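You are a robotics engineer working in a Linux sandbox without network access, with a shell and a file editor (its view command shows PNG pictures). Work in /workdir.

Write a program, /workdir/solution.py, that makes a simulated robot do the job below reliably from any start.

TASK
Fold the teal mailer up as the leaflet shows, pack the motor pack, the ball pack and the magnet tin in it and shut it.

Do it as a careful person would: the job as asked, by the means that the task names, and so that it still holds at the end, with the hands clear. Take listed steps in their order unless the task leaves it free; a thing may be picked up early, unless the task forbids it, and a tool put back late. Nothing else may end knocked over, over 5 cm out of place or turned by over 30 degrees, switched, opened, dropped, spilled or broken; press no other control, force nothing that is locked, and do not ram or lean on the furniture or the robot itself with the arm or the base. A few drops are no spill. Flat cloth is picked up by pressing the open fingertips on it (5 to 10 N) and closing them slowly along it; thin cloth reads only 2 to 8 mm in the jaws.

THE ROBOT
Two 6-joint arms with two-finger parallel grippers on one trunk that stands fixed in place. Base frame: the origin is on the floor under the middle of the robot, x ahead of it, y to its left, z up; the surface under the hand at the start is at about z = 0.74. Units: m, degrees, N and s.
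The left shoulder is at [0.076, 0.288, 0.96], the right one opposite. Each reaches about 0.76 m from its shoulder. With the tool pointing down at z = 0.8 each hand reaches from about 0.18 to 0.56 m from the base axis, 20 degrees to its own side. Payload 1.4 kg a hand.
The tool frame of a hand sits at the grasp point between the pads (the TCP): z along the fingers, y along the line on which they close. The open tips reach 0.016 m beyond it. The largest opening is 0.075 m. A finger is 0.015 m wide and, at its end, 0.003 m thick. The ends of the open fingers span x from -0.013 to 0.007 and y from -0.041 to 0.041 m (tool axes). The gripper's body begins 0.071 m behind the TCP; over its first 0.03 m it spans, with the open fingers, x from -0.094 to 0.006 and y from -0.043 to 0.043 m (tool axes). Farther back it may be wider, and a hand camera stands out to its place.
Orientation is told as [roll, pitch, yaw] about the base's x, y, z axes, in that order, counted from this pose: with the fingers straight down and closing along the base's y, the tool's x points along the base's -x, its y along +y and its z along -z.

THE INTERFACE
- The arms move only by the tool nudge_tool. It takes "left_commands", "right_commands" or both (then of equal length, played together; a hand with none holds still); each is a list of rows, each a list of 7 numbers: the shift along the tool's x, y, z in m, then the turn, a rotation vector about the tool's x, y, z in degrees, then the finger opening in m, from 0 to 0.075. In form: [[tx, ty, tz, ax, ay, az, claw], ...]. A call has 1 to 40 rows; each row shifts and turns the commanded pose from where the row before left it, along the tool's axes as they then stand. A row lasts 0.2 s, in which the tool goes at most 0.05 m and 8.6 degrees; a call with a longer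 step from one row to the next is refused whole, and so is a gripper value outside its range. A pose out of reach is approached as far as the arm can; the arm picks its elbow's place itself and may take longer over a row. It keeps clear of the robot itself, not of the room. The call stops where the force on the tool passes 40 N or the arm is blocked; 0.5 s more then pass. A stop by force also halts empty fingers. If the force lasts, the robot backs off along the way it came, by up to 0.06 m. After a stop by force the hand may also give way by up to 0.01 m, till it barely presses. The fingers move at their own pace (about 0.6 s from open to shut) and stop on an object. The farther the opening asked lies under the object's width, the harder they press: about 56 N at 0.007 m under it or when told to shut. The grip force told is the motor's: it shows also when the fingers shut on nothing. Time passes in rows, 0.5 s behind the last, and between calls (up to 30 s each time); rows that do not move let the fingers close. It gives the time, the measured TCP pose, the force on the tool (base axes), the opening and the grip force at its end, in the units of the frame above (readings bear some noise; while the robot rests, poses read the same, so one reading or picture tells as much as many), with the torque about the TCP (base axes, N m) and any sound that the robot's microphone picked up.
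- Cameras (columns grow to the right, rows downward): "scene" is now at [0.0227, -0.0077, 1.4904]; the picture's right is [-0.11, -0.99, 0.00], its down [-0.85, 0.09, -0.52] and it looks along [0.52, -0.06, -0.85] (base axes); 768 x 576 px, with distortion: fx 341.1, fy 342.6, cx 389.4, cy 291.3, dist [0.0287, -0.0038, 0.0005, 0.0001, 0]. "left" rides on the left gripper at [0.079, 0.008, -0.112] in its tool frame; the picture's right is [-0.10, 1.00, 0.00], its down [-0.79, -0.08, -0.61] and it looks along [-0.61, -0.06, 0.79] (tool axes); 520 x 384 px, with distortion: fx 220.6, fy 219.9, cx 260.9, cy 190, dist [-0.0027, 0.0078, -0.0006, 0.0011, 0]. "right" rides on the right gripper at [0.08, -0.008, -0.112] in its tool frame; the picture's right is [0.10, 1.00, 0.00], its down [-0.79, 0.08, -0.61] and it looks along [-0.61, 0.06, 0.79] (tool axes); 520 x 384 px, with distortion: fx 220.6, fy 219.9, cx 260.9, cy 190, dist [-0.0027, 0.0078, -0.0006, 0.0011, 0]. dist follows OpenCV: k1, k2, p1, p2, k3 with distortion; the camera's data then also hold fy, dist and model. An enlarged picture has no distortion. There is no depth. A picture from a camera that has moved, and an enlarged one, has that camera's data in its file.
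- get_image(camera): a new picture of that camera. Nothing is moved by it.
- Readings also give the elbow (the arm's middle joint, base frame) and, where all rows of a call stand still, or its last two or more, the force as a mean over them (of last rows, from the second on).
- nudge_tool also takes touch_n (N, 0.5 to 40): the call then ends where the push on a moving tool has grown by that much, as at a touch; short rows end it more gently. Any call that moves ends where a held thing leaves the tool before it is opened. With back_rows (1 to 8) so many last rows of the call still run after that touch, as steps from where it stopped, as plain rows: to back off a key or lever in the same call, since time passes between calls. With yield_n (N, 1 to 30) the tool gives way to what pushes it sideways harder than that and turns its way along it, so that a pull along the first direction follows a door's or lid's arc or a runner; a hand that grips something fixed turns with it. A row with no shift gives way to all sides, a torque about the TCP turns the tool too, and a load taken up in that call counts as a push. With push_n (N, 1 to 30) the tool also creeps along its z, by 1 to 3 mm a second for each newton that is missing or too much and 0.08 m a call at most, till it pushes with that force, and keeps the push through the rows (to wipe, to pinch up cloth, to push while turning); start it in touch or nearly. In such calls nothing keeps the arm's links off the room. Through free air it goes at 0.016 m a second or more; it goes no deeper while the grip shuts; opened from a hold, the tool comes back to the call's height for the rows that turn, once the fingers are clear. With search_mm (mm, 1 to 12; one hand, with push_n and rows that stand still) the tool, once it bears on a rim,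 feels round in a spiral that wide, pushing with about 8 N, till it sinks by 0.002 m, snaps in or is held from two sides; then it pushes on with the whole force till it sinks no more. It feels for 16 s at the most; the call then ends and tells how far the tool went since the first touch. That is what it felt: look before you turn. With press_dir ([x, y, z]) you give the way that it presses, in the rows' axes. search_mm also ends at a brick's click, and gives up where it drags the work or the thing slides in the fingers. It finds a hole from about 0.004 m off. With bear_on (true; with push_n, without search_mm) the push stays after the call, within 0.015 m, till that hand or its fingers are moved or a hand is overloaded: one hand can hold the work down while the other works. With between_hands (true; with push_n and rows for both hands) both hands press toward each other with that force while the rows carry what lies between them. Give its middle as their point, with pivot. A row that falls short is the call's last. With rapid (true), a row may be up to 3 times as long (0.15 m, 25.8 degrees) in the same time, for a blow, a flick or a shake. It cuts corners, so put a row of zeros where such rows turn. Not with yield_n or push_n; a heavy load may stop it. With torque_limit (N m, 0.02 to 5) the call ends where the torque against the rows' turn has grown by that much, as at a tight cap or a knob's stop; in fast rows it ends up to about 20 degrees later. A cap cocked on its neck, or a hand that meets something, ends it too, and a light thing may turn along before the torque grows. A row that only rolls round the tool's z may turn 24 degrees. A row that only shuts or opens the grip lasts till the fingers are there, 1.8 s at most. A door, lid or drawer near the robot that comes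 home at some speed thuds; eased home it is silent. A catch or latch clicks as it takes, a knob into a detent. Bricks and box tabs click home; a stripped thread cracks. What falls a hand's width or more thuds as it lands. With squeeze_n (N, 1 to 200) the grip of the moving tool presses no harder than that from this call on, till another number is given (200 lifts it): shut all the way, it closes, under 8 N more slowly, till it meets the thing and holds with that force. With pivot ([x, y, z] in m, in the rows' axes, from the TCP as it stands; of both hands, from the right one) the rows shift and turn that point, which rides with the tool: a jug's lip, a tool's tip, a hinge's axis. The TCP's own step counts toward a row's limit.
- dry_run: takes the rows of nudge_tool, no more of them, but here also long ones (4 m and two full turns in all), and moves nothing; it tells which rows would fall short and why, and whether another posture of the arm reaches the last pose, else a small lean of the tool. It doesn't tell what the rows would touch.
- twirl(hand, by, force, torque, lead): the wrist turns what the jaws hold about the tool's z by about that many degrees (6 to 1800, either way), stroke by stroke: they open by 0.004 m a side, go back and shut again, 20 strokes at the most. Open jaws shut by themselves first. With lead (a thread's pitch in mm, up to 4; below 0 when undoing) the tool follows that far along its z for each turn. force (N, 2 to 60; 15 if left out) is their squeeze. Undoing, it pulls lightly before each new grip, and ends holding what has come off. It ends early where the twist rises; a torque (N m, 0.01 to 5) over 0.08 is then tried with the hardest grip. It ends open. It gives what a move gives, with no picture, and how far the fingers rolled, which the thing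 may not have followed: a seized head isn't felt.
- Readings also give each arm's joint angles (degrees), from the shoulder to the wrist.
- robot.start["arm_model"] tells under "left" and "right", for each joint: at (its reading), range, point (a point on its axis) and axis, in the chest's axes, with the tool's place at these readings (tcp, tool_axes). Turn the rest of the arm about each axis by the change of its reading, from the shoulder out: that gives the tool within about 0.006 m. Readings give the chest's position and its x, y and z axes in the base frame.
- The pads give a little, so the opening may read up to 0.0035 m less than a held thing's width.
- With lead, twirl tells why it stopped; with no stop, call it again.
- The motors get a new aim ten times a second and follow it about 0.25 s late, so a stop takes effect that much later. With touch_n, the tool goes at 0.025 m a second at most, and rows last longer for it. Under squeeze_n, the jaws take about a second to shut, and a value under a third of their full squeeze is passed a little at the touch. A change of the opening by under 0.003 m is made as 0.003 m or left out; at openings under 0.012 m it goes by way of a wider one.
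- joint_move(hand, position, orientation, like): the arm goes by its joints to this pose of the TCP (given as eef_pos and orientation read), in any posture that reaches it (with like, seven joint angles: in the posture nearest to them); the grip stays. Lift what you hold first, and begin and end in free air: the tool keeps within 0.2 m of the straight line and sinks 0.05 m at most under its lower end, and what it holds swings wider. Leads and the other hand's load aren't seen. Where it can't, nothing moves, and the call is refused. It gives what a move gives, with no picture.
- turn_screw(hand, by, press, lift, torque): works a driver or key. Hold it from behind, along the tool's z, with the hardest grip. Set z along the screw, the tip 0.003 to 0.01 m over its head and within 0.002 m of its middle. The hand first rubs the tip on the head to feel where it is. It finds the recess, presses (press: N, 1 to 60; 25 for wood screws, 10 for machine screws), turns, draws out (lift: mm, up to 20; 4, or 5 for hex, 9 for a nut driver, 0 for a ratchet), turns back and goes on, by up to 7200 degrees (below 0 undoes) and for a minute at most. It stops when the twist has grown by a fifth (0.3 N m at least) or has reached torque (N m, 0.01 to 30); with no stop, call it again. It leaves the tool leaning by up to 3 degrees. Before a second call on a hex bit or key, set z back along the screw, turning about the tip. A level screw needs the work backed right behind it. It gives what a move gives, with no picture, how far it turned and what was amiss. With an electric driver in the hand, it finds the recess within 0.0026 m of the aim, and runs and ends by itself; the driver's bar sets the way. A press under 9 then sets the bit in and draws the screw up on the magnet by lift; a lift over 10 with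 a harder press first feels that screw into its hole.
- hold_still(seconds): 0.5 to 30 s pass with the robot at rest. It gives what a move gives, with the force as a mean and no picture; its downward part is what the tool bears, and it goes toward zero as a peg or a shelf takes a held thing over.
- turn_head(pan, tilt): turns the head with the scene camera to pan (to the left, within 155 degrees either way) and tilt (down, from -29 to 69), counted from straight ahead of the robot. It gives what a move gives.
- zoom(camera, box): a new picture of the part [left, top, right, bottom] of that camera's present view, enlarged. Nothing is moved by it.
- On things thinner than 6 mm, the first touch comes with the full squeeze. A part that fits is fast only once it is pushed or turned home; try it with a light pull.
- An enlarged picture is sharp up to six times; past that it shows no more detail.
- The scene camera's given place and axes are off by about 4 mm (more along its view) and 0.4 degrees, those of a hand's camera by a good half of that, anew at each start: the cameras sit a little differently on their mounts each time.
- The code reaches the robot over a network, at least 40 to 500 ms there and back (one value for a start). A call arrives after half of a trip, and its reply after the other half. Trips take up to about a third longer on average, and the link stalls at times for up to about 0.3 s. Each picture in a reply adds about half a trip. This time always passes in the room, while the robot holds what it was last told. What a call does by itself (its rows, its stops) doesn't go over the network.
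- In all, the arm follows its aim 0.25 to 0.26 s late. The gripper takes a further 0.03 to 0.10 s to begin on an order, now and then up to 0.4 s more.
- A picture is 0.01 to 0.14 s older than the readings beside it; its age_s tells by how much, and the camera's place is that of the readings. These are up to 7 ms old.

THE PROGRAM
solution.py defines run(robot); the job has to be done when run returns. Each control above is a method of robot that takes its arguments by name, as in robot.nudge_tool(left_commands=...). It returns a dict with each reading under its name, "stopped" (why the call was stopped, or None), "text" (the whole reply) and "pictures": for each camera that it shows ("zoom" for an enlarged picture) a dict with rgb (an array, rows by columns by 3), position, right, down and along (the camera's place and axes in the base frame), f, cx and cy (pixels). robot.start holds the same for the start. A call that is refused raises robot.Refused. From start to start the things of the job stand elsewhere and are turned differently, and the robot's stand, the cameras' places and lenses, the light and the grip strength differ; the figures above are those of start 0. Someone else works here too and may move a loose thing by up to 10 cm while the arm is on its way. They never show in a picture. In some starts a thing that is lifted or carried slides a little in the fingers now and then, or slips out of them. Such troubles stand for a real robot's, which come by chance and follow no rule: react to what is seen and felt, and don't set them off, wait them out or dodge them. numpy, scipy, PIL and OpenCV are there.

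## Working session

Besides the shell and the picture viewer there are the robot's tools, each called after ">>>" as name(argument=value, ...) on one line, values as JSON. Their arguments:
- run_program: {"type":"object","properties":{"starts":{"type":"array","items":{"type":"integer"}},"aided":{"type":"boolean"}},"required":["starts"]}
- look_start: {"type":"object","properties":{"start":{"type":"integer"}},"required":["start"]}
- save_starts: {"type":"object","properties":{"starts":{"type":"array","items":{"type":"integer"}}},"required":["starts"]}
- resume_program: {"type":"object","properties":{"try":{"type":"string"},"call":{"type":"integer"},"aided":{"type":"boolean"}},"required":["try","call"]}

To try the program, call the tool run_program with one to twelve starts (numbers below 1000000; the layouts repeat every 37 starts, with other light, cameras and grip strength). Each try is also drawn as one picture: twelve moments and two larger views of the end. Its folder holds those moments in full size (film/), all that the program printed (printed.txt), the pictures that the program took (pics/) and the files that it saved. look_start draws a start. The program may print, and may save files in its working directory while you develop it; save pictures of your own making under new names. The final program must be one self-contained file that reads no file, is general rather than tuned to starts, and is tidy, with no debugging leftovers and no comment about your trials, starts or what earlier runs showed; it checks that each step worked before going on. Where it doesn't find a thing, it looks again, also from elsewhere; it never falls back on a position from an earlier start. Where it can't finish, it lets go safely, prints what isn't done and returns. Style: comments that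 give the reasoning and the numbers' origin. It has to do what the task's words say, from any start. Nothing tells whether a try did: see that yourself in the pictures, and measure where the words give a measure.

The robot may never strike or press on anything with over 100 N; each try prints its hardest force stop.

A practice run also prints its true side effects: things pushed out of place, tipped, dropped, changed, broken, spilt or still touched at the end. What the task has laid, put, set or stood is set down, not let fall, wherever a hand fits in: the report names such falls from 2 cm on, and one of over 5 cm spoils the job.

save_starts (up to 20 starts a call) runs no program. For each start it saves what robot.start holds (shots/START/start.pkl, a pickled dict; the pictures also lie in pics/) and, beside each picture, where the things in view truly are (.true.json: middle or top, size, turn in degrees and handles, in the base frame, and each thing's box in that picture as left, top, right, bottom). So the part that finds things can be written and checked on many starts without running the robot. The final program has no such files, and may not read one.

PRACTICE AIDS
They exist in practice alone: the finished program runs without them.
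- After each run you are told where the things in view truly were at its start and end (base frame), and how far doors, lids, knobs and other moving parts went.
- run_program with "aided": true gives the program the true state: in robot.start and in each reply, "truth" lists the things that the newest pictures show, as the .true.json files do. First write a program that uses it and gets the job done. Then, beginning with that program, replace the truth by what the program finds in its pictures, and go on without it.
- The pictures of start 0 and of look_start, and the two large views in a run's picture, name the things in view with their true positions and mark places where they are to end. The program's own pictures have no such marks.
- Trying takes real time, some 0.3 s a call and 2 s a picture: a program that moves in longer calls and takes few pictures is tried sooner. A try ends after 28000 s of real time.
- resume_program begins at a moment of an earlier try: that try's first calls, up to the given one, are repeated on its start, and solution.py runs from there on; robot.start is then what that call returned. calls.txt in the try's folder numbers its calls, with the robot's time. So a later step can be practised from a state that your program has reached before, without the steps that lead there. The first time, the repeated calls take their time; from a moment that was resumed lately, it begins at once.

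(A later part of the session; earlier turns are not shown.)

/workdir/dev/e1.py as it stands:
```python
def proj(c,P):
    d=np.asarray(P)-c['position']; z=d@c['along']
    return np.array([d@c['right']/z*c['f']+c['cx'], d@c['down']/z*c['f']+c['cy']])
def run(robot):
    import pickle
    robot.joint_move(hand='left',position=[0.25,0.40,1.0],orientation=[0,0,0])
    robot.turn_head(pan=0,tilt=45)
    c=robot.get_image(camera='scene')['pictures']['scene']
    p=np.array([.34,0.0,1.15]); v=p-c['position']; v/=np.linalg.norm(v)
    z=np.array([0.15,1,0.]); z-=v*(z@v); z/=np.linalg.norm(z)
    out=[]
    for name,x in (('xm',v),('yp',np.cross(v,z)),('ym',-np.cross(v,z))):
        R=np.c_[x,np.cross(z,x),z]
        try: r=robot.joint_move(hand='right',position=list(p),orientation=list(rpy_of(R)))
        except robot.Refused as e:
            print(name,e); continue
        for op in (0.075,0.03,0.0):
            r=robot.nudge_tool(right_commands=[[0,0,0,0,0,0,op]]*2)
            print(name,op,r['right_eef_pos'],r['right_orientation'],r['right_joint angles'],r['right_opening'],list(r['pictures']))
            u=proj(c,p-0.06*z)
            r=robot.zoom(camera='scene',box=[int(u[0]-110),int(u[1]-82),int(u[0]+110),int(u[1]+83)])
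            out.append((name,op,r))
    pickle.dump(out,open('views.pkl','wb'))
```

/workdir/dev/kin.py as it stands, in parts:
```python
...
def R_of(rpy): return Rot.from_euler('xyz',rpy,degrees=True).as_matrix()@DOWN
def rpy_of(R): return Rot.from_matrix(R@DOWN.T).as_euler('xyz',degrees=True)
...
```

View /tmp/m.png

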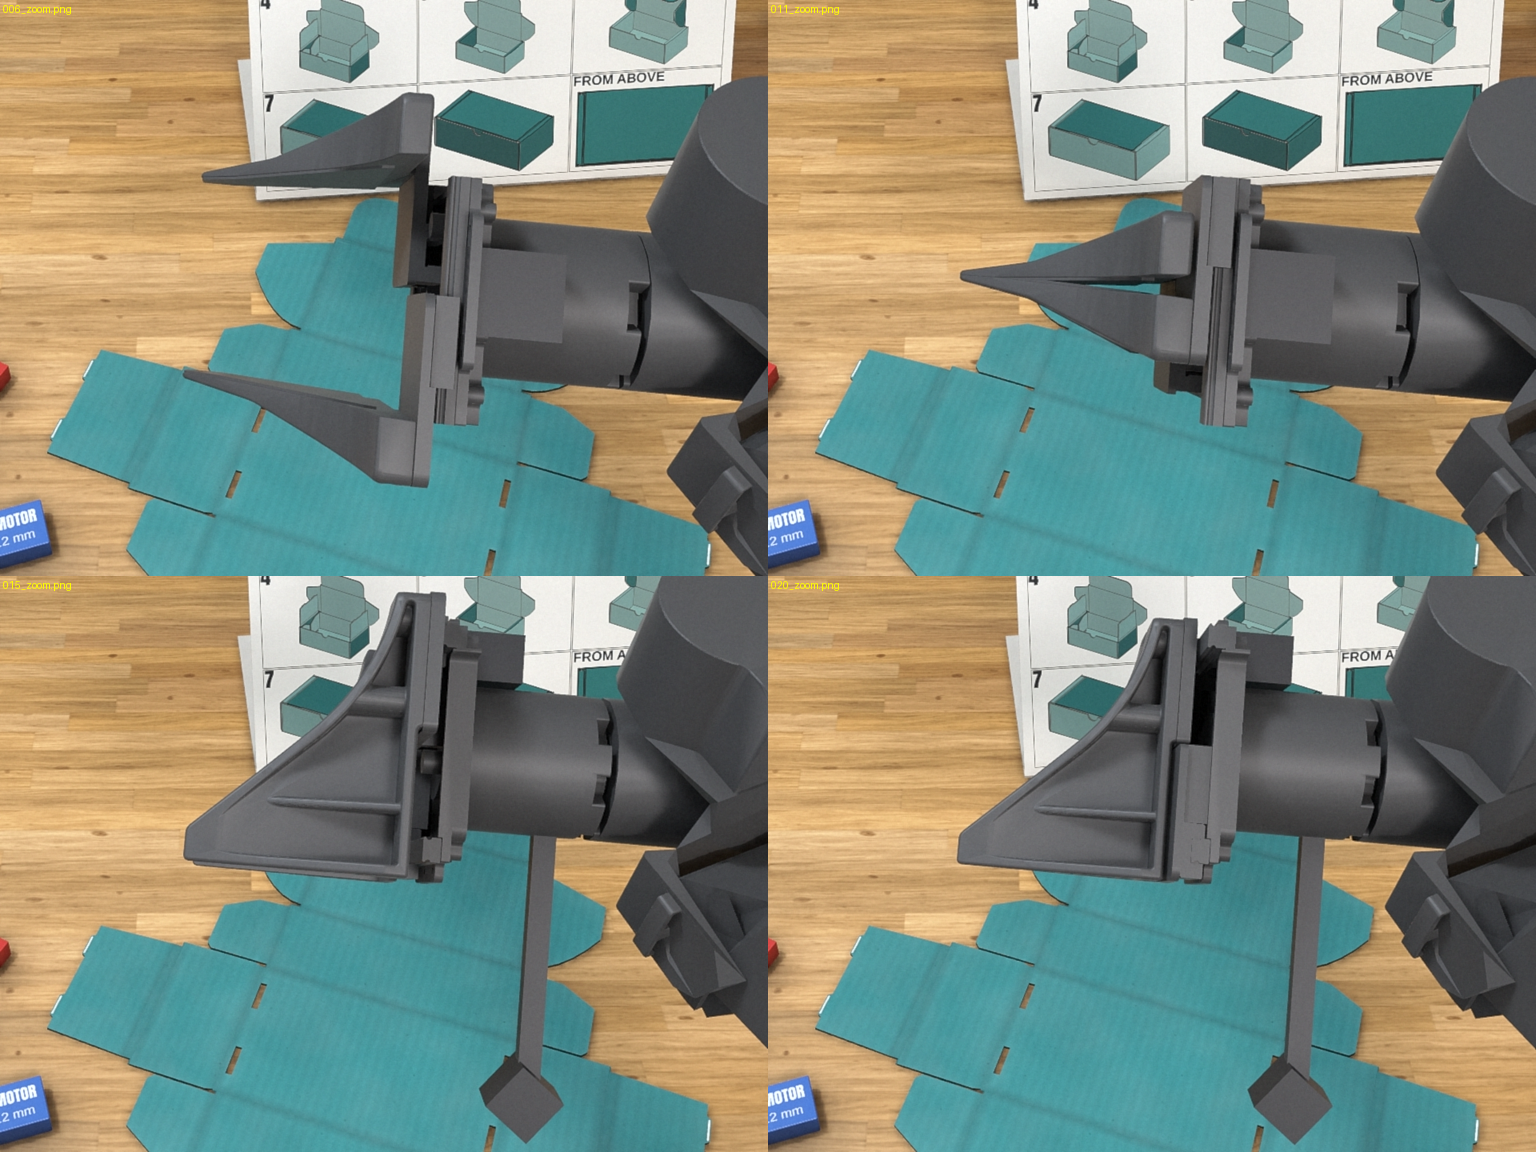

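```bash
cd /workdir; cat > /tmp/d.py <<'E'
import sys; sys.path.insert(0,'dev')
from kin import *
import pickle,cv2
from PIL import Image
V=pickle.load(open('runs/003_start0/views.pkl','rb'))
outs=[]
for i,axis in ((2,1),(5,0)):
    n,op,r=V[i]; c=r['pictures']['zoom']; R=R_of(r['right_orientation']); p=np.array(r['right_eef_pos'])
    S=4
    a,b=np.meshgrid((np.arange(900)-160)/S/1000,(np.arange(860)-420)/S/1000)
    P=p-a[...,None]*R[:,2]+b[...,None]*R[:,axis]-c['position']
    z=P@c['along']; x=P@c['right']/z*c['f']+c['cx']; y=P@c['down']/z*c['f']+c['cy']
    o=cv2.remap(c['rgb'],x.astype('f4'),y.astype('f4'),cv2.INTER_CUBIC)
    for k in range(-20,181,20):
        cv2.line(o,(160+k*S,0),(160+k*S,860),(255,255,0),1); cv2.putText(o,str(-k),(160+k*S+2,12),0,.45,(255,255,255))
    for k in range(-100,101,20):
        cv2.line(o,(0,420+k*S),(900,420+k*S),(255,255,0),1); cv2.putText(o,str(k),(2,420+k*S-2),0,.45,(255,255,255))
    outs.append(o)
Image.fromarray(np.hstack(outs)).save('/tmp/m.png')
E
python3 /tmp/d.py
```

```text
Traceback (most recent call last):
  File "/tmp/d.py", line 8, in <module>
    n,op,r=V[i]; c=r['pictures']['zoom']; R=R_of(r['right_orientation']); p=np.array(r['right_eef_pos'])
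                                                 ~^^^^^^^^^^^^^^^^^^^^^
KeyError: 'right_orientation'
```

View /tmp/m.png

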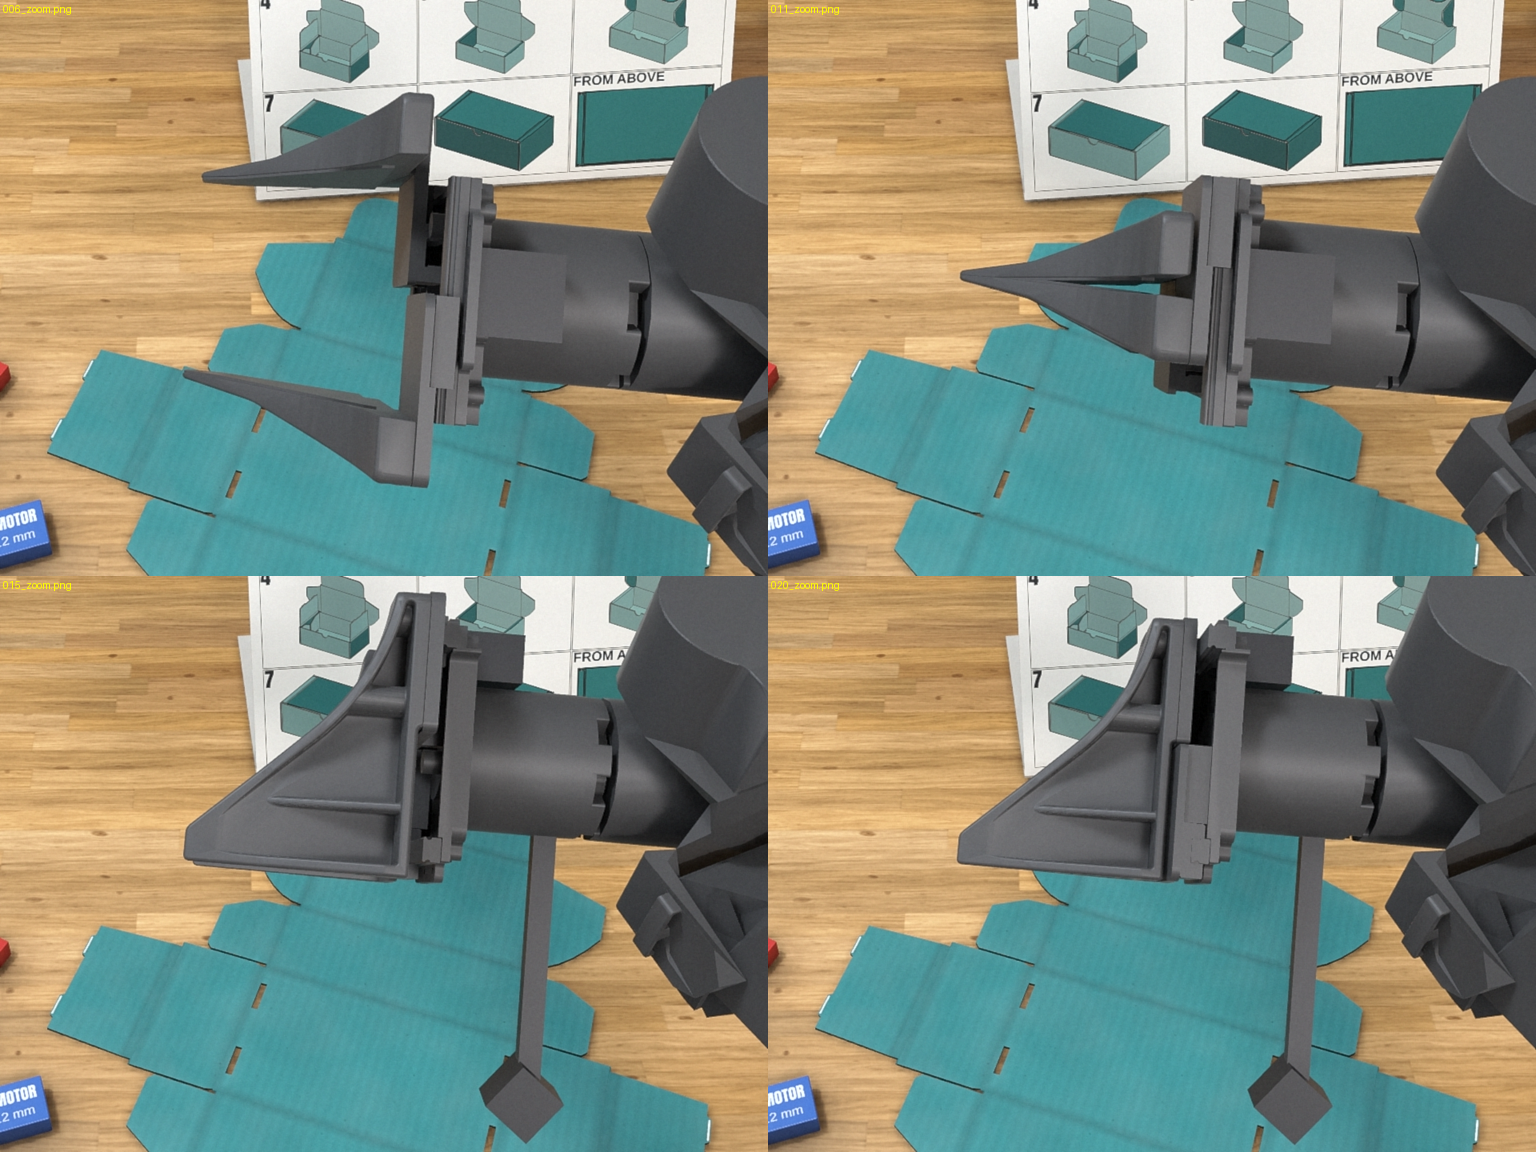

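```bash
cd /workdir; sed -i "s/R=R_of(r\['right_orientation'\]); p=np.array(r\['right_eef_pos'\])/R=R_of({2:[-96.6,-49.9,179.8],5:[95.6,-40,-8.5]}[i]); p=np.array([.34,0,1.1496]); print(r.keys())/" /tmp/d.py; python3 /tmp/d.py
```

```text
dict_keys(['stopped', 'text', '3.51 times; it has an f, cx and cy of its own', 'pictures'])
dict_keys(['stopped', 'text', '3.51 times; it has an f, cx and cy of its own', 'pictures'])
```

View /tmp/m.png

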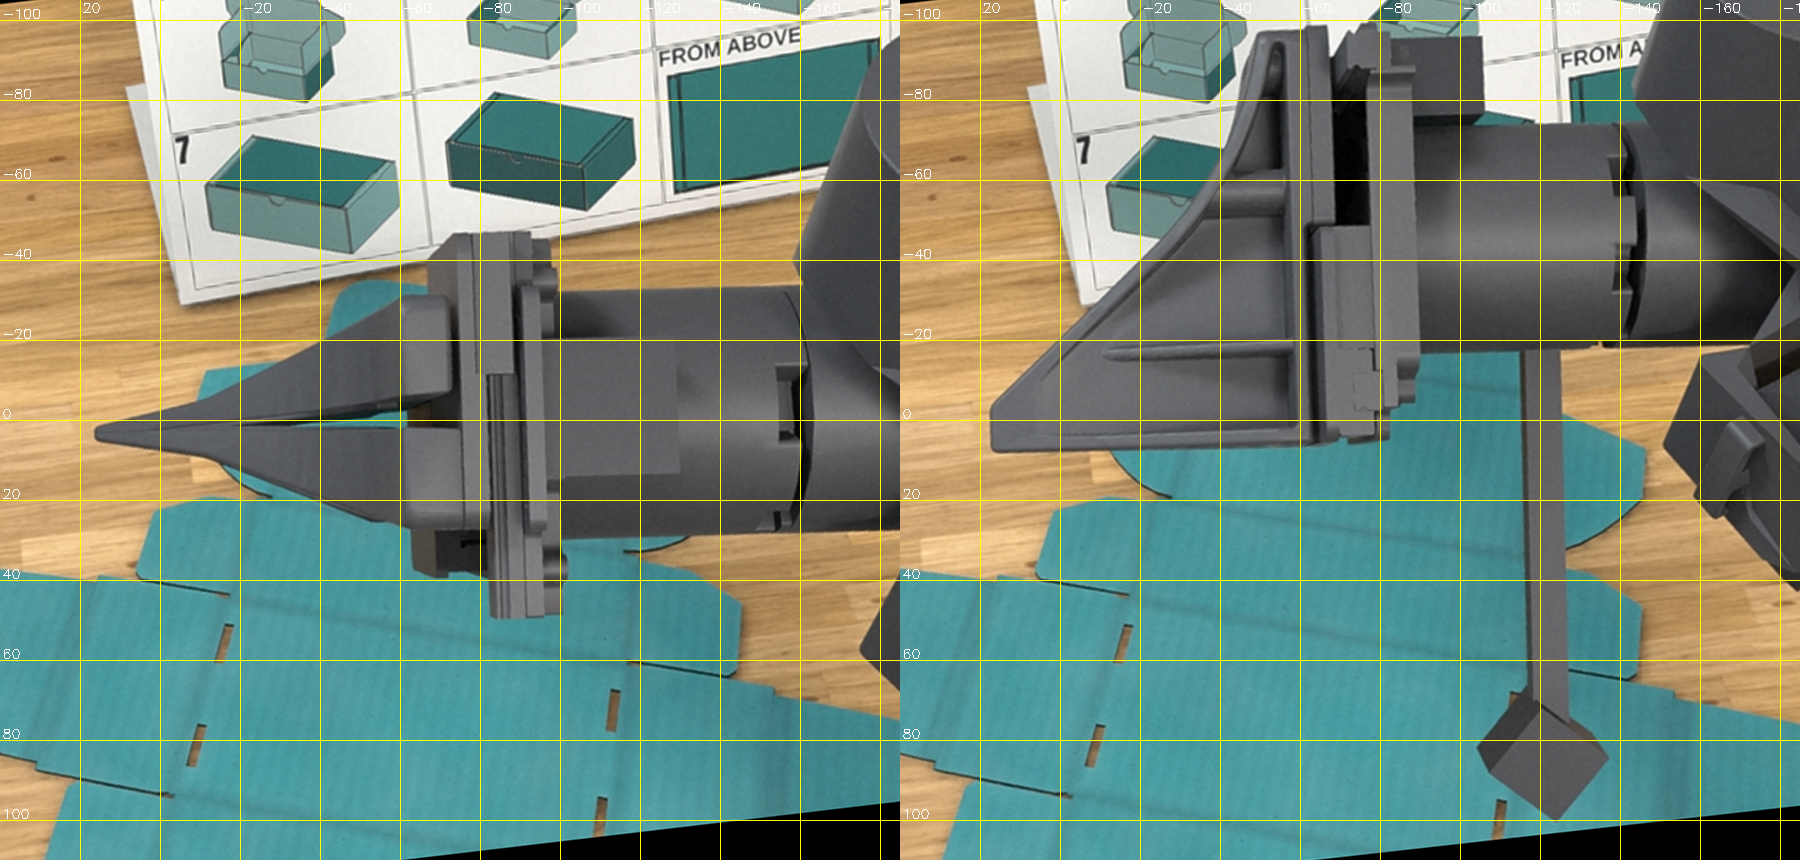

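```bash
cd /workdir; cat > /tmp/a.py <<'E'
import json,glob,collections,numpy as np
cnt=collections.Counter(); loc=collections.defaultdict(list)
for s in range(20):
    th={}
    for c in ('scene','left','right'):
        for t in json.load(open(f'shots/{s}/pics/000_{c}.true.json'))['things']: th[t['name']]=t
    m=th['teal mailer']; y=np.radians(m['yaw']); R=np.array([[np.cos(y),np.sin(y),0],[-np.sin(y),np.cos(y),0],[0,0,1]])
    for k,v in th.items():
        cnt[k]+=1
        if 'pivot' in v: loc[k].append(np.r_[R@(np.array(v['pivot'])-m['centre']),R@(np.array(v['centre'])-m['centre'])]*1000)
print(cnt)
for k,v in loc.items(): print(k,np.mean(v,0).round(1))
E
python3 /tmp/a.py
```

```text
Counter({'teal mailer': 20, 'motor pack': 20, 'teal mailer inside': 20, 'ball pack': 20, 'magnet tin': 20, 'teal mailer right front ear': 20, 'teal mailer right outer wall': 20, 'teal mailer right wall top': 19, 'teal mailer front wall': 18, 'teal mailer left outer wall': 18, 'teal mailer left front ear': 17, 'teal mailer left wall top': 16, 'teal mailer right back ear': 16, 'teal mailer back wall': 16, 'teal mailer left inner wall': 15, 'teal mailer right inner wall': 14, 'teal mailer left back ear': 11, 'teal mailer right lid wing': 4, 'teal mailer lid': 3, 'teal mailer left lid wing': 3})
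teal mailer left front ear [ -95.1  -86.3    0.  -118.7  -84.1    0. ]
teal mailer right front ear [ 94.8 -86.3   0.  118.6 -83.9   0. ]
teal mailer front wall [ -0.1 -53.9   0.    0.  -85.3   0. ]
teal mailer right outer wall [9.820e+01 0.000e+00 0.000e+00 1.299e+02 1.000e-01 0.000e+00]
teal mailer right wall top [161.3   0.2   0.  164.8   0.3   0. ]
teal mailer left outer wall [-9.840e+01  1.000e-01  0.000e+00 -1.301e+02 -2.000e-01  0.000e+00]
teal mailer left wall top [-1.615e+02  1.000e-01  0.000e+00 -1.650e+02 -0.000e+00  0.000e+00]
teal mailer right inner wall [167.9   0.2   0.  199.    0.4   0. ]
teal mailer left inner wall [-1.683e+02 -1.000e-01  0.000e+00 -1.993e+02 -2.000e-01  0.000e+00]
teal mailer right back ear [ 94.7  86.4   0.  118.5  84.4   0. ]
teal mailer left back ear [ -94.9   86.5    0.  -118.8   84.3    0. ]
teal mailer right lid wing [ 86.5 167.8   0.  109.8 169.8   0. ]
teal mailer back wall [-0.1 54.1  0.  -0.2 85.6  0. ]
teal mailer lid [  0.2 117.    0.    0.2 169.4   0. ]
teal mailer left lid wing [ -86.2  168.2    0.  -109.2  170.4    0. ]
```

```bash
cd /workdir; cat > dev/h.py <<'E'
np.set_printoptions(precision=1,suppress=True,linewidth=200)
def unit(v): v=np.asarray(v,float); return v/np.linalg.norm(v)
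def frame(z,x=None,y=None):
    z=unit(z)
    if x is not None: x=np.asarray(x,float); x=unit(x-z*(x@z)); return np.c_[x,np.cross(z,x),z]
    y=np.asarray(y,float); y=unit(y-z*(y@z)); return np.c_[np.cross(y,z),y,z]
def rot(ax,deg): return Rot.from_rotvec(unit(ax)*np.radians(deg)).as_matrix()
def proj(c,P):
    d=np.asarray(P)-c['position']; z=d@c['along']
    return np.stack([d@c['right']/z*c['f']+c['cx'], d@c['down']/z*c['f']+c['cy']],-1)
SH={'left front ear':'LFE','right front ear':'RFE','front wall':'FW','right outer wall':'RO','right wall top':'RT','left outer wall':'LO','left wall top':'LT','right inner wall':'RI','left inner wall':'LI','right back ear':'RBE','left back ear':'LBE','back wall':'BW','lid':'LID','left lid wing':'LW','right lid wing':'RW'}
class H:
    """dev harness; poses in the box frame, mm, of the finger TIP (16 mm beyond the TCP)"""
    def __init__(s,robot):
        s.robot=robot; s.r=robot.start; s.cmd={}; s.op={}; s.ang={}
        s.cam=robot.start['pictures'].get('scene') if 'pictures' in robot.start else None
        if 'left_eef_pos' not in s.r: s.r=robot.hold_still(seconds=.5)
        for h in ('left','right'): s.sync(h); s.op[h]=min(.075,max(0,s.r[h+'_opening']))
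        s.O=None; s.truth(robot.start)
    def truth(s,r,say=False):
        out=[]
        for t in r.get('truth',[]):
            if t['name']=='teal mailer':
                s.tb=(np.array(t['centre']),t['yaw'],t['tilt'])
                if s.O is None: s.setbox()
                out.append('box %s yaw %s tilt %s'%(t['centre'],t['yaw'],t['tilt']))
            elif 'now' in t:
                n=SH.get(t['name'][12:],t['name'][12:]); s.ang[n]=t['now']; out.append('%s %.0f'%(n,t['now']))
        if say: print('   truth:',', '.join(out))
    def setbox(s):
        s.O=np.r_[s.tb[0][:2],.74]; s.B=rot([0,0,1],s.tb[1])
    def sync(s,h): s.cmd[h]=(np.array(s.r[h+'_eef_pos']),R_of(s.r[h+'_orientation']))
    def W(s,p,R): R=s.B@R; return s.O+s.B@np.asarray(p,float)/1000-R[:,2]*.016,R
    def tip(s,h):
        R=R_of(s.r[h+'_orientation']); return s.B.T@(np.array(s.r[h+'_eef_pos'])+.016*R[:,2]-s.O)*1000
    def ctip(s,h): p,R=s.cmd[h]; return s.B.T@(p+.016*R[:,2]-s.O)*1000
    def say(s,tag,hs=('left','right')):
        t='%-10s t=%.1f'%(tag,s.r['time_s'])
        for h in hs:
            e=np.degrees(Rot.from_matrix(R_of(s.r[h+'_orientation'])@s.cmd[h][1].T).as_rotvec())
            t+=' | %s tip %s err %s rot %.1f F %s op %.1f'%(h[0],s.tip(h),s.tip(h)-s.ctip(h),np.linalg.norm(e),s.B.T@np.array(s.r[h+'_wrist_force']),s.r[h+'_opening']*1000)
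        snd=[l for l in s.r['text'].split('\n') if ':' not in l or 'sound' in l or 'heard' in l]
        print(t,s.r['stopped'] or '',snd or '')
    def jm(s,h,p,R,**k):
        p,R=s.W(p,R); s.jmw(h,p,R,**k)
    def jmw(s,h,p,R,**k):
        s.r=s.robot.joint_move(hand=h,position=[float(v) for v in p],orientation=[float(v) for v in rpy_of(R)],**k); s.cmd[h]=(np.array(p),R)
    def rows(s,h,wps,step,n=None):
        p,R=s.cmd[h]; op=s.op[h]; out=[]
        for i,w in enumerate(wps):
            p1,R1=s.W(w[0],w[1]); o1=w[2]/1000 if len(w)>2 else op
            rv=Rot.from_matrix(R.T@R1).as_rotvec()
            k=n[i] if n else max(1,int(np.ceil(max(np.linalg.norm(p1-p)*1000/step,np.degrees(np.linalg.norm(rv))/8))))
            Ra=R; d=(p1-p)/k
            for j in range(k):
                out.append([*map(float,Ra.T@d),*map(float,np.degrees(rv/k)),float(o1)]); Ra=Ra@Rot.from_rotvec(rv/k).as_matrix()
            p,R,op=p1,R1,o1
        return out,(p,R),op
    def go(s,tag,left=None,right=None,step=20,**k):
        rows={};end={}
        for h,w in (('left',left),('right',right)):
            if w is not None:
                if not isinstance(w,list): w=[w]
                rows[h],end[h],s.op[h]=s.rows(h,w,step)
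        n=max(map(len,rows.values()))
        for h in rows: rows[h]+=[[0,0,0,0,0,0,s.op[h]]]*(n-len(rows[h]))
        for i in range(0,n,40):
            s.r=s.robot.nudge_tool(**{h+'_commands':v[i:i+40] for h,v in rows.items()},**k)
            if s.r['stopped']: break
        for h in rows:
            if s.r['stopped']: s.sync(h)
            else: s.cmd[h]=end[h]
        if tag: s.say(tag,list(rows))
    def look(s,ctr=(0,40,30),half=110):
        if s.cam is None: s.cam=s.robot.get_image(camera='scene')['pictures']['scene']
        u=proj(s.cam,s.O+s.B@np.array(ctr)/1000)
        r=s.robot.zoom(camera='scene',box=[int(u[0]-half),int(u[1]-half*.75),int(u[0]+half),int(u[1]+half*.75)]); s.truth(r,True); return r
    def peek(s,h):
        r=s.robot.get_image(camera=h); s.truth(r,True); return r
DN=frame([0,0,-1],x=[0,-1,0])
E
cat > dev/e2.py <<'E'
def run(robot):
    s=H(robot)
    RL=frame([.5,0,-1],x=[0,-1,0])
    s.go('above',left=([-20,0,60],RL,0),right=([260,0,60],DN,0),step=40)
    for z in (20,10,5,0,-5,-10,-15): s.go('L%d'%z,left=([-20,0,z],RL,0))
    s.go('zero',left=([-20,0,-15],RL,0))
    RR=frame([-.6,0,-1],x=[0,-1,0])
    for z in (20,5,0,-3,-6): s.go('R%d'%z,right=([250,0,z],RR,0))
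    s.look((100,0,0))
    for x in (240,235,230,225): s.go('R%d'%x,right=([x,0,-5],RR,0))
    s.look((100,0,0))
    for x,z in ((224,5),(222,15),(215,30)):
        s.go('R%d'%x,right=([x,0,z],RR,0),step=5)
        s.look((100,0,0))
E
cat dev/kin.py dev/h.py dev/e2.py > solution.py
```

```text
(no output)
```

>>> run_program(starts=[0], aided=true)

```text
start 0: the program ran to its end; ended at 24 s after 26 calls; force stops 0; side effects: none; picture: runs/004_start0/film.png
truly, at the start (base frame, m): teal mailer middle [0.476, -0.097, 0.741], turned -110.0 degrees; motor pack middle [0.436, 0.158, 0.749], turned -73.0 degrees; teal mailer inside top [0.48, -0.098, 0.743], turned -110.0 degrees; ball pack middle [0.551, 0.199, 0.748], turned -28.0 degrees; magnet tin middle [0.491, -0.429, 0.748], turned 140.0 degrees; teal mailer left front ear middle [0.437, 0.043, 0.741], turned to -0.0 degrees (shut 90.0, open 0.0); teal mailer right front ear middle [0.356, -0.18, 0.741], turned to -0.0 degrees (shut 90.0, open 0.0); teal mailer front wall middle [0.396, -0.068, 0.741], turned to 0.0 degrees (shut 90.0, open 0.0); teal mailer right outer wall middle [0.432, -0.219, 0.741], turned to -0.0 degrees (shut 90.0, open 0.0); teal mailer right wall top middle [0.42, -0.252, 0.741], turned to 0.0 degrees (shut 90.0, open 0.0); teal mailer left outer wall middle [0.52, 0.025, 0.741], turned to -0.0 degrees (shut 90.0, open 0.0); teal mailer left wall top middle [0.532, 0.058, 0.741], turned to 0.0 degrees (shut 90.0, open 0.0); teal mailer right inner wall middle [0.408, -0.284, 0.741], turned to 0.0 degrees (shut 90.0, open 0.0); teal mailer left inner wall middle [0.543, 0.09, 0.741], turned to 0.0 degrees (shut 90.0, open 0.0); teal mailer right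 back ear middle [0.515, -0.237, 0.741], turned to 0.0 degrees (shut 90.0, open 0.0); teal mailer left back ear middle [0.595, -0.014, 0.741], turned to 0.0 degrees (shut 90.0, open 0.0)
truly, at the end (base frame, m): teal mailer middle [0.476, -0.097, 0.741], turned -110.0 degrees; motor pack middle [0.436, 0.158, 0.749], turned -73.0 degrees; teal mailer inside top [0.48, -0.098, 0.743], turned -110.0 degrees; ball pack middle [0.551, 0.199, 0.748], turned -28.0 degrees; magnet tin middle [0.491, -0.429, 0.748], turned 140.0 degrees; teal mailer left front ear middle [0.437, 0.043, 0.741], turned to -0.0 degrees (shut 90.0, open 0.0); teal mailer right inner wall middle [0.408, -0.284, 0.741], turned to 0.0 degrees (shut 90.0, open 0.0); teal mailer front wall middle [0.396, -0.068, 0.741], turned to 0.0 degrees (shut 90.0, open 0.0); teal mailer right wall top middle [0.42, -0.252, 0.741], turned to 0.0 degrees (shut 90.0, open 0.0); teal mailer left outer wall middle [0.52, 0.025, 0.741], turned to -0.0 degrees (shut 90.0, open 0.0); teal mailer right outer wall middle [0.432, -0.219, 0.741], turned to -0.0 degrees (shut 90.0, open 0.0); teal mailer left wall top middle [0.532, 0.058, 0.741], turned to 0.0 degrees (shut 90.0, open 0.0); teal mailer right front ear middle [0.356, -0.18, 0.741], turned to -0.0 degrees (shut 90.0, open 0.0); teal mailer left inner wall middle [0.543, 0.09, 0.741], turned to 0.0 degrees (shut 90.0, open 0.0); teal mailer left back ear middle [0.595, -0.014, 0.741], turned to 0.0 degrees (shut 90.0, open 0.0); teal mailer right back ear middle [0.515, -0.237, 0.741], turned to 0.0 degrees (shut 90.0, open 0.0)
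truly, parts that move: teal mailer left front ear turns from 90 (shut) to 0 (open) degrees: -0 at the start, -0 to -0 on the way, -0 at the end; teal mailer right front ear turns from 90 (shut) to 0 (open) degrees: -0 at the start, -0 to -0 on the way, -0 at the end; teal mailer front wall turns from 90 (shut) to 0 (open) degrees: 0 at the start, 0 to 0 on the way, 0 at the end; teal mailer right outer wall turns from 90 (shut) to 0 (open) degrees: -0 at the start, -0 to -0 on the way, -0 at the end; teal mailer right wall top turns from 90 (shut) to 0 (open) degrees: 0 at the start, 0 to 0 on the way, 0 at the end; teal mailer left outer wall turns from 90 (shut) to 0 (open) degrees: -0 at the start, -0 to -0 on the way, -0 at the end; teal mailer left wall top turns from 90 (shut) to 0 (open) degrees: 0 at the start, 0 to 0 on the way, 0 at the end; teal mailer right inner wall turns from 90 (shut) to 0 (open) degrees: 0 at the start, 0 to 0 on the way, 0 at the end
 err [-30.6 -54.6  32.6] rot 8.5 F [ 1.6  7.1 -0.3] op 0.0  
L0         t=6.1 | l tip [-50.8 -55.   33.3] err [-30.8 -55.   33.3] rot 8.5 F [ 1.8  9.  -1. ] op 0.0  
L-5        t=7.0 | l tip [-51.7 -54.6  28.3] err [-31.7 -54.6  33.3] rot 8.5 F [ 1.3  4.7 -0.1] op 0.0  
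L-10       t=7.9 | l tip [-52.4 -54.9  23.4] err [-32.4 -54.9  33.4] rot 8.6 F [1.4 7.4 0.2] op 0.0  
L-15       t=8.8 | l tip [-52.8 -54.1  20. ] err [-32.8 -54.1  35. ] rot 8.6 F [-0.4 -8.8  1. ] op 0.0  
zero       t=9.6 | l tip [-52.8 -54.   20.1] err [-32.8 -54.   35.1] rot 8.6 F [-1.3 -4.9  0.5] op 0.0  
R20        t=11.1 | r tip [232.2 -21.7  45.8] err [-17.8 -21.7  25.8] rot 2.6 F [-0.1 -3.2  1. ] op 0.0  
R5         t=12.0 | r tip [231.5 -21.8  29.4] err [-18.5 -21.8  24.4] rot 2.8 F [ 0.8 -0.5  2.1] op 0.0  
R0         t=12.8 | r tip [232.  -22.3  24.9] err [-18.  -22.3  24.9] rot 2.7 F [-0.3 -0.7  1.8] op 0.0  
R-3        t=13.7 | r tip [232.2 -22.1  22.1] err [-17.8 -22.1  25.1] rot 2.7 F [ 0.  -0.6  0.9] op 0.0  
R-6        t=14.6 | r tip [231.9 -22.3  18.7] err [-18.1 -22.3  24.7] rot 2.8 F [ 0.8 -0.7  1.3] op 0.0  
   truth: box [0.476, -0.097, 0.741] yaw -110.0 tilt 0, RI 0, LFE -0, FW 0, RT 0, LO -0, RO -0, LT 0, RFE -0, LI 0, LBE 0, BW -0
R240       t=15.7 | r tip [222.3 -22.8  19.2] err [-17.7 -22.8  24.2] rot 2.8 F [ 0.6  0.2 -2.4] op 0.0  
R235       t=16.6 | r tip [217.5 -22.9  18.6] err [-17.5 -22.9  23.6] rot 2.9 F [ 0.5  2.2 -0.6] op 0.0  
R230       t=17.4 | r tip [212.3 -23.   19. ] err [-17.7 -23.   24. ] rot 2.8 F [ 1.3  1.4 -0.5] op 0.0  
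R225       t=18.3 | r tip [206.8 -24.1  19.3] err [-18.2 -24.1  24.3] rot 2.9 F [ 0.7  1.5 -1.2] op 0.0  
   truth: box [0.476, -0.097, 0.741] yaw -110.0 tilt 0, RI 0, RT 0, LFE -0, FW 0, LO -0, RO -0, RFE -0, LT 0, RBE 0, LI 0, LBE 0
R224       t=19.8 | r tip [205.5 -23.6  28.5] err [-18.5 -23.6  23.5] rot 3.0 F [-0.1  1.4 -1.9] op 0.0  
   truth: box [0.476, -0.097, 0.741] yaw -110.0 tilt 0, RI 0, LFE -0, RT 0, FW 0, LO -0, RO -0, LT 0, RFE -0, LI 0, RBE 0, LBE 0
R222       t=21.5 | r tip [203.9 -24.   38.2] err [-18.1 -24.   23.2] rot 2.9 F [ 0.7  0.1 -0.7] op 0.0  
   truth: box [0.476, -0.097, 0.741] yaw -110.0 tilt 0, RI 0, LFE -0, RT 0, FW 0, LO -0, RO -0, LT 0, RFE -0, LI 0, RBE 0, LBE 0
R215       t=23.3 | r tip [197.2 -23.7  53.1] err [-17.8 -23.7  23.1] rot 3.0 F [-0.3  1.4 -2.4] op 0.0  
   truth: box [0.476, -0.097, 0.741] yaw -110.0 tilt 0, LFE -0, RI 0, FW 0, RT 0, LO -0, RO -0, LT 0, RFE -0, LI 0, LBE 0, RBE 0
```

```bash
cd /workdir; head -4 runs/004_start0/printed.txt; head -3 runs/004_start0/calls.txt
cat > dev/e2.py <<'E'
def run(robot):
    s=H(robot)
    RL=frame([.5,0,-1],x=[0,-1,0])
    s.say('start')
    rows,_,_=s.rows('left',[([-20,0,60],RL,0)],40); print(np.array(rows)*1000)
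    print(robot.dry_run(left_commands=rows)['text'])
    s.go('above',left=([-20,0,60],RL,0),step=40)
    print(s.r['text'])
    s.go('above',right=([260,0,60],DN,0),step=40)
    print(s.r['text'])
E
cat dev/kin.py dev/h.py dev/e2.py > solution.py
```

```text
above      t=2.0 | l tip [-42.3 -47.2  99.3] err [-22.3 -47.2  39.3] rot 8.1 F [-0.4 -4.4  0.7] op 0.0 | r tip [241.7 -21.1  85.8] err [-18.3 -21.1  25.8] rot 3.0 F [-0.1  2.7  0. ] op 0.0  
L20        t=3.3 | l tip [-49.3 -55.7  53.1] err [-29.3 -55.7  33.1] rot 8.6 F [1.9 9.3 0. ] op 0.0  
L10        t=4.4 | l tip [-50.2 -53.8  43.3] err [-30.2 -53.8  33.3] rot 8.5 F [ 2.6 11.  -1.4] op 0.0  
L5         t=5.2 | l tip [-50.6 -54.6  37.6] err [-30.6 -54.6  32.6] rot 8.5 F [ 1.6  7.1 -0.3] op 0.0  
1 2.0 s nudge_tool
2 3.3 s nudge_tool
3 4.4 s nudge_tool
```

>>> run_program(starts=[0], aided=true)

```text
start 0: the program ran to its end; ended at 4 s after 3 calls; force stops 0; side effects: none; picture: runs/005_start0/film.png
truly, at the start (base frame, m): teal mailer middle [0.476, -0.097, 0.741], turned -110.0 degrees; motor pack middle [0.436, 0.158, 0.749], turned -73.0 degrees; teal mailer inside top [0.48, -0.098, 0.743], turned -110.0 degrees; ball pack middle [0.551, 0.199, 0.748], turned -28.0 degrees; magnet tin middle [0.491, -0.429, 0.748], turned 140.0 degrees; teal mailer left front ear middle [0.437, 0.043, 0.741], turned to -0.0 degrees (shut 90.0, open 0.0); teal mailer right front ear middle [0.356, -0.18, 0.741], turned to -0.0 degrees (shut 90.0, open 0.0); teal mailer front wall middle [0.396, -0.068, 0.741], turned to 0.0 degrees (shut 90.0, open 0.0); teal mailer right outer wall middle [0.432, -0.219, 0.741], turned to -0.0 degrees (shut 90.0, open 0.0); teal mailer right wall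 top middle [0.42, -0.252, 0.741], turned to 0.0 degrees (shut 90.0, open 0.0); teal mailer left outer wall middle [0.52, 0.025, 0.741], turned to -0.0 degrees (shut 90.0, open 0.0); teal mailer left wall top middle [0.532, 0.058, 0.741], turned to 0.0 degrees (shut 90.0, open 0.0); teal mailer right inner wall middle [0.408, -0.284, 0.741], turned to 0.0 degrees (shut 90.0, open 0.0); teal mailer left inner wall middle [0.543, 0.09, 0.741], turned to 0.0 degrees (shut 90.0, open 0.0); teal mailer right back ear middle [0.515, -0.237, 0.741], turned to 0.0 degrees (shut 90.0, open 0.0); teal mailer left back ear middle [0.595, -0.014, 0.741], turned to 0.0 degrees (shut 90.0, open 0.0)
truly, at the end (base frame, m): teal mailer middle [0.476, -0.097, 0.741], turned -110.0 degrees; motor pack middle [0.436, 0.158, 0.749], turned -73.0 degrees; teal mailer inside top [0.48, -0.098, 0.743], turned -110.0 degrees; ball pack middle [0.551, 0.199, 0.748], turned -28.0 degrees; magnet tin middle [0.491, -0.429, 0.748], turned 140.0 degrees; teal mailer right inner wall middle [0.408, -0.284, 0.741], turned to 0.0 degrees (shut 90.0, open 0.0); teal mailer front wall middle [0.396, -0.068, 0.741], turned to 0.0 degrees (shut 90.0, open 0.0); teal mailer left front ear middle [0.437, 0.043, 0.741], turned to -0.0 degrees (shut 90.0, open 0.0); teal mailer right wall top middle [0.42, -0.252, 0.741], turned to 0.0 degrees (shut 90.0, open 0.0); teal mailer left outer wall middle [0.52, 0.025, 0.741], turned to -0.0 degrees (shut 90.0, open 0.0); teal mailer right outer wall middle [0.432, -0.219, 0.741], turned to -0.0 degrees (shut 90.0, open 0.0); teal mailer left wall top middle [0.532, 0.058, 0.741], turned to 0.0 degrees (shut 90.0, open 0.0); teal mailer back wall middle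 [0.556, -0.126, 0.741], turned to -0.0 degrees (shut 90.0, open 0.0); teal mailer left back ear middle [0.595, -0.014, 0.741], turned to 0.0 degrees (shut 90.0, open 0.0); teal mailer right front ear middle [0.356, -0.18, 0.741], turned to -0.0 degrees (shut 90.0, open 0.0); teal mailer right back ear middle [0.515, -0.237, 0.741], turned to 0.0 degrees (shut 90.0, open 0.0)
truly, parts that move: teal mailer left front ear turns from 90 (shut) to 0 (open) degrees: -0 at the start, -0 to -0 on the way, -0 at the end; teal mailer right front ear turns from 90 (shut) to 0 (open) degrees: -0 at the start, -0 to -0 on the way, -0 at the end; teal mailer front wall turns from 90 (shut) to 0 (open) degrees: 0 at the start, 0 to 0 on the way, 0 at the end; teal mailer right outer wall turns from 90 (shut) to 0 (open) degrees: -0 at the start, -0 to -0 on the way, -0 at the end; teal mailer right wall top turns from 90 (shut) to 0 (open) degrees: 0 at the start, 0 to 0 on the way, 0 at the end; teal mailer left outer wall turns from 90 (shut) to 0 (open) degrees: -0 at the start, -0 to -0 on the way, -0 at the end; teal mailer left wall top turns from 90 (shut) to 0 (open) degrees: 0 at the start, 0 to 0 on the way, 0 at the end; teal mailer right inner wall turns from 90 (shut) to 0 (open) degrees: 0 at the start, 0 to 0 on the way, 0 at the end
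   21.  3702.4  682.4 2785.2    0. ]
 [ -25.2  -16.1   21.8 3702.4  682.4 2785.2    0. ]
 [ -26.2  -13.4   22.5 3702.4  682.4 2785.2    0. ]
 [ -27.   -10.6   22.9 3702.4  682.4 2785.2    0. ]
 [ -27.8   -7.8   23.2 3702.4  682.4 2785.2    0. ]
 [ -28.4   -4.9   23.3 3702.4  682.4 2785.2    0. ]]
left hand would fall short: row 6, 7 (row 6: the arm can't take that pose from this posture; short by 0.03 m and 4.0 degrees; no clear posture reaches the last pose from here; it does with the tool turned by [-5.0, -13.0, 7.0] degrees about the base axes)
above      t=2.0 | l tip [-43.8 -49.3  94.1] err [-23.8 -49.3  34.1] rot 8.5 F [ 0.8 -0.  -1.9] op 0.0  
time_s: 2.0
left_eef_pos: [0.4461, -0.0338, 0.8492]
left_orientation: [-19.8, 0.2, -14.9]
left_wrist_force: [-0.3, -0.7, -1.9]
left_ft_torque: [-0.01, -0.09, 0.01]
left_opening: 0.0
left_grasp_force: 43.1
left_joint angles: [33.2, 75.5, 0.0, 16.1, 82.1, 71.2, 19.5]
left_elbow: [0.291, 0.149, 1.0259]
left hand out of reach, approached as far as the arm can: row 6 (row 6: the arm can't take that pose from this posture; short by 0.029 m and 4.0 degrees)
right_eef_pos: [0.2878, -0.1691, 0.9883]
right_orientation: [0.3, 0.0, 0.1]
right_wrist_force: [-0.7, -0.3, 0.3]
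right_ft_torque: [0.04, 0.02, 0.0]
right_opening: 0.0751
right_grasp_force: 0.2
right_joint angles: [25.6, 6.3, 0.0, 96.1, 77.5, 89.7, 25.5]
right_elbow: [0.1039, -0.279, 1.222]
left joints allow a turn about the tool's z of: [0.0, 0.0]
chest position: [-0.0002, -0.0001, 0.9599]
chest axes: [[1.0, 0.0, 0.0], [0.0, 1.0, 0.0], [0.0, 0.0, 1.0]]
head pan, tilt: [-6.4, 58.4]
above      t=4.0 | r tip [260.4   0.7  60.5] err [0.4 0.7 0.5] rot 0.3 F [ 0.8 -5.5  1.6] op 0.0  
time_s: 4.0
left_eef_pos: [0.4516, -0.0381, 0.8463]
left_orientation: [-20.6, -1.4, -14.9]
left_wrist_force: [-19.1, 11.7, -4.4]
left_ft_torque: [-0.21, -0.39, 0.02]
left_opening: 0.0
left_grasp_force: 43.6
left_joint angles: [33.2, 73.8, 0.0, 20.3, 77.9, 71.0, 19.5]
left_elbow: [0.289, 0.15, 1.0339]
right_eef_pos: [0.3875, -0.3419, 0.8165]
right_orientation: [0.0, -0.3, -20.1]
right_wrist_force: [-5.4, 1.1, 1.6]
right_ft_torque: [-0.03, -0.01, -0.06]
right_opening: 0.0
right_grasp_force: 39.5
right_joint angles: [-8.8, 30.9, 0.0, 103.8, 45.1, 90.1, 11.4]
right_elbow: [0.2141, -0.324, 1.1871]
right joints allow a turn about the tool's z of: [110.0, -130.0]
chest position: [-0.0002, -0.0001, 0.9599]
chest axes: [[1.0, 0.0, 0.0], [0.0, 1.0, 0.0], [0.0, 0.0, 1.0]]
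head pan, tilt: [-6.4, 58.4]
```

```bash
cd /workdir; head -32 $(ls -d runs/* | tail -1)/printed.txt
```

```text
start      t=0.0 | l tip [-112.3 -201.5  197. ] err [0. 0. 0.] rot 0.0 F [ 0.8 -0.4  0.1] op 75.1 | r tip [ 132.1 -152.2  232.3] err [0. 0. 0.] rot 0.0 F [ 0.8 -0.2 -0.4] op 75.1  
[[ -22.9  -21.1   20.  3702.4  682.4 2785.2    0. ]
 [ -24.1  -18.6   21.  3702.4  682.4 2785.2    0. ]
 [ -25.2  -16.1   21.8 3702.4  682.4 2785.2    0. ]
 [ -26.2  -13.4   22.5 3702.4  682.4 2785.2    0. ]
 [ -27.   -10.6   22.9 3702.4  682.4 2785.2    0. ]
 [ -27.8   -7.8   23.2 3702.4  682.4 2785.2    0. ]
 [ -28.4   -4.9   23.3 3702.4  682.4 2785.2    0. ]]
left hand would fall short: row 6, 7 (row 6: the arm can't take that pose from this posture; short by 0.03 m and 4.0 degrees; no clear posture reaches the last pose from here; it does with the tool turned by [-5.0, -13.0, 7.0] degrees about the base axes)
above      t=2.0 | l tip [-43.8 -49.3  94.1] err [-23.8 -49.3  34.1] rot 8.5 F [ 0.8 -0.  -1.9] op 0.0  
time_s: 2.0
left_eef_pos: [0.4461, -0.0338, 0.8492]
left_orientation: [-19.8, 0.2, -14.9]
left_wrist_force: [-0.3, -0.7, -1.9]
left_ft_torque: [-0.01, -0.09, 0.01]
left_opening: 0.0
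left_grasp_force: 43.1
left_joint angles: [33.2, 75.5, 0.0, 16.1, 82.1, 71.2, 19.5]
left_elbow: [0.291, 0.149, 1.0259]
left hand out of reach, approached as far as the arm can: row 6 (row 6: the arm can't take that pose from this posture; short by 0.029 m and 4.0 degrees)
right_eef_pos: [0.2878, -0.1691, 0.9883]
right_orientation: [0.3, 0.0, 0.1]
right_wrist_force: [-0.7, -0.3, 0.3]
right_ft_torque: [0.04, 0.02, 0.0]
right_opening: 0.0751
right_grasp_force: 0.2
right_joint angles: [25.6, 6.3, 0.0, 96.1, 77.5, 89.7, 25.5]
right_elbow: [0.1039, -0.279, 1.222]
left joints allow a turn about the tool's z of: [0.0, 0.0]
chest position: [-0.0002, -0.0001, 0.9599]
chest axes: [[1.0, 0.0, 0.0], [0.0, 1.0, 0.0], [0.0, 0.0, 1.0]]
head pan, tilt: [-6.4, 58.4]
```

```bash
cd /workdir; python3 - <<'E'
import re
t=open('dev/h.py').read()
t=t.replace("""            if s.r['stopped']: break
        for h in rows:
            if s.r['stopped']: s.sync(h)""","""            short='out of reach' in s.r['text']
            if s.r['stopped'] or short: break
        if short: print('   SHORT',[l for l in s.r['text'].split('\\n') if 'out of reach' in l])
        for h in rows:
            if s.r['stopped'] or short: s.sync(h)""")
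t=t.replace("snd=[l for l in s.r['text'].split('\\n') if ':' not in l or 'sound' in l or 'heard' in l]","snd=[l for l in s.r['text'].split('\\n') if not l.startswith(('time_s','left_','right_','chest','head','left joints','right joints'))]")
open('dev/h.py','w').write(t)
E
cat > dev/e2.py <<'E'
def run(robot):
    s=H(robot)
    RL=frame([.6,.2,-1],x=[0,-1,0])
    s.go('above',left=([-20,0,60],RL,0),right=([260,0,60],DN,0),step=40)
    for z in (10,5,0,-5,-10,-15): s.go('L%d'%z,left=([-20,0,z],RL,0))
    s.go('zero',left=([-20,0,-15],RL,0))
    RR=frame([-.6,0,-1],x=[0,-1,0])
    for z in (20,5,0,-3,-6): s.go('R%d'%z,right=([250,0,z],RR,0))
    for x in (240,235,230,225): s.go('R%d'%x,right=([x,0,-5],RR,0))
    s.look((100,0,0))
    for x,z in ((224,5),(222,15),(215,30)):
        s.go('R%d'%x,right=([x,0,z],RR,0),step=5)
        s.look((100,0,0))
E
cat dev/kin.py dev/h.py dev/e2.py > solution.py
```

```text
(no output)
```

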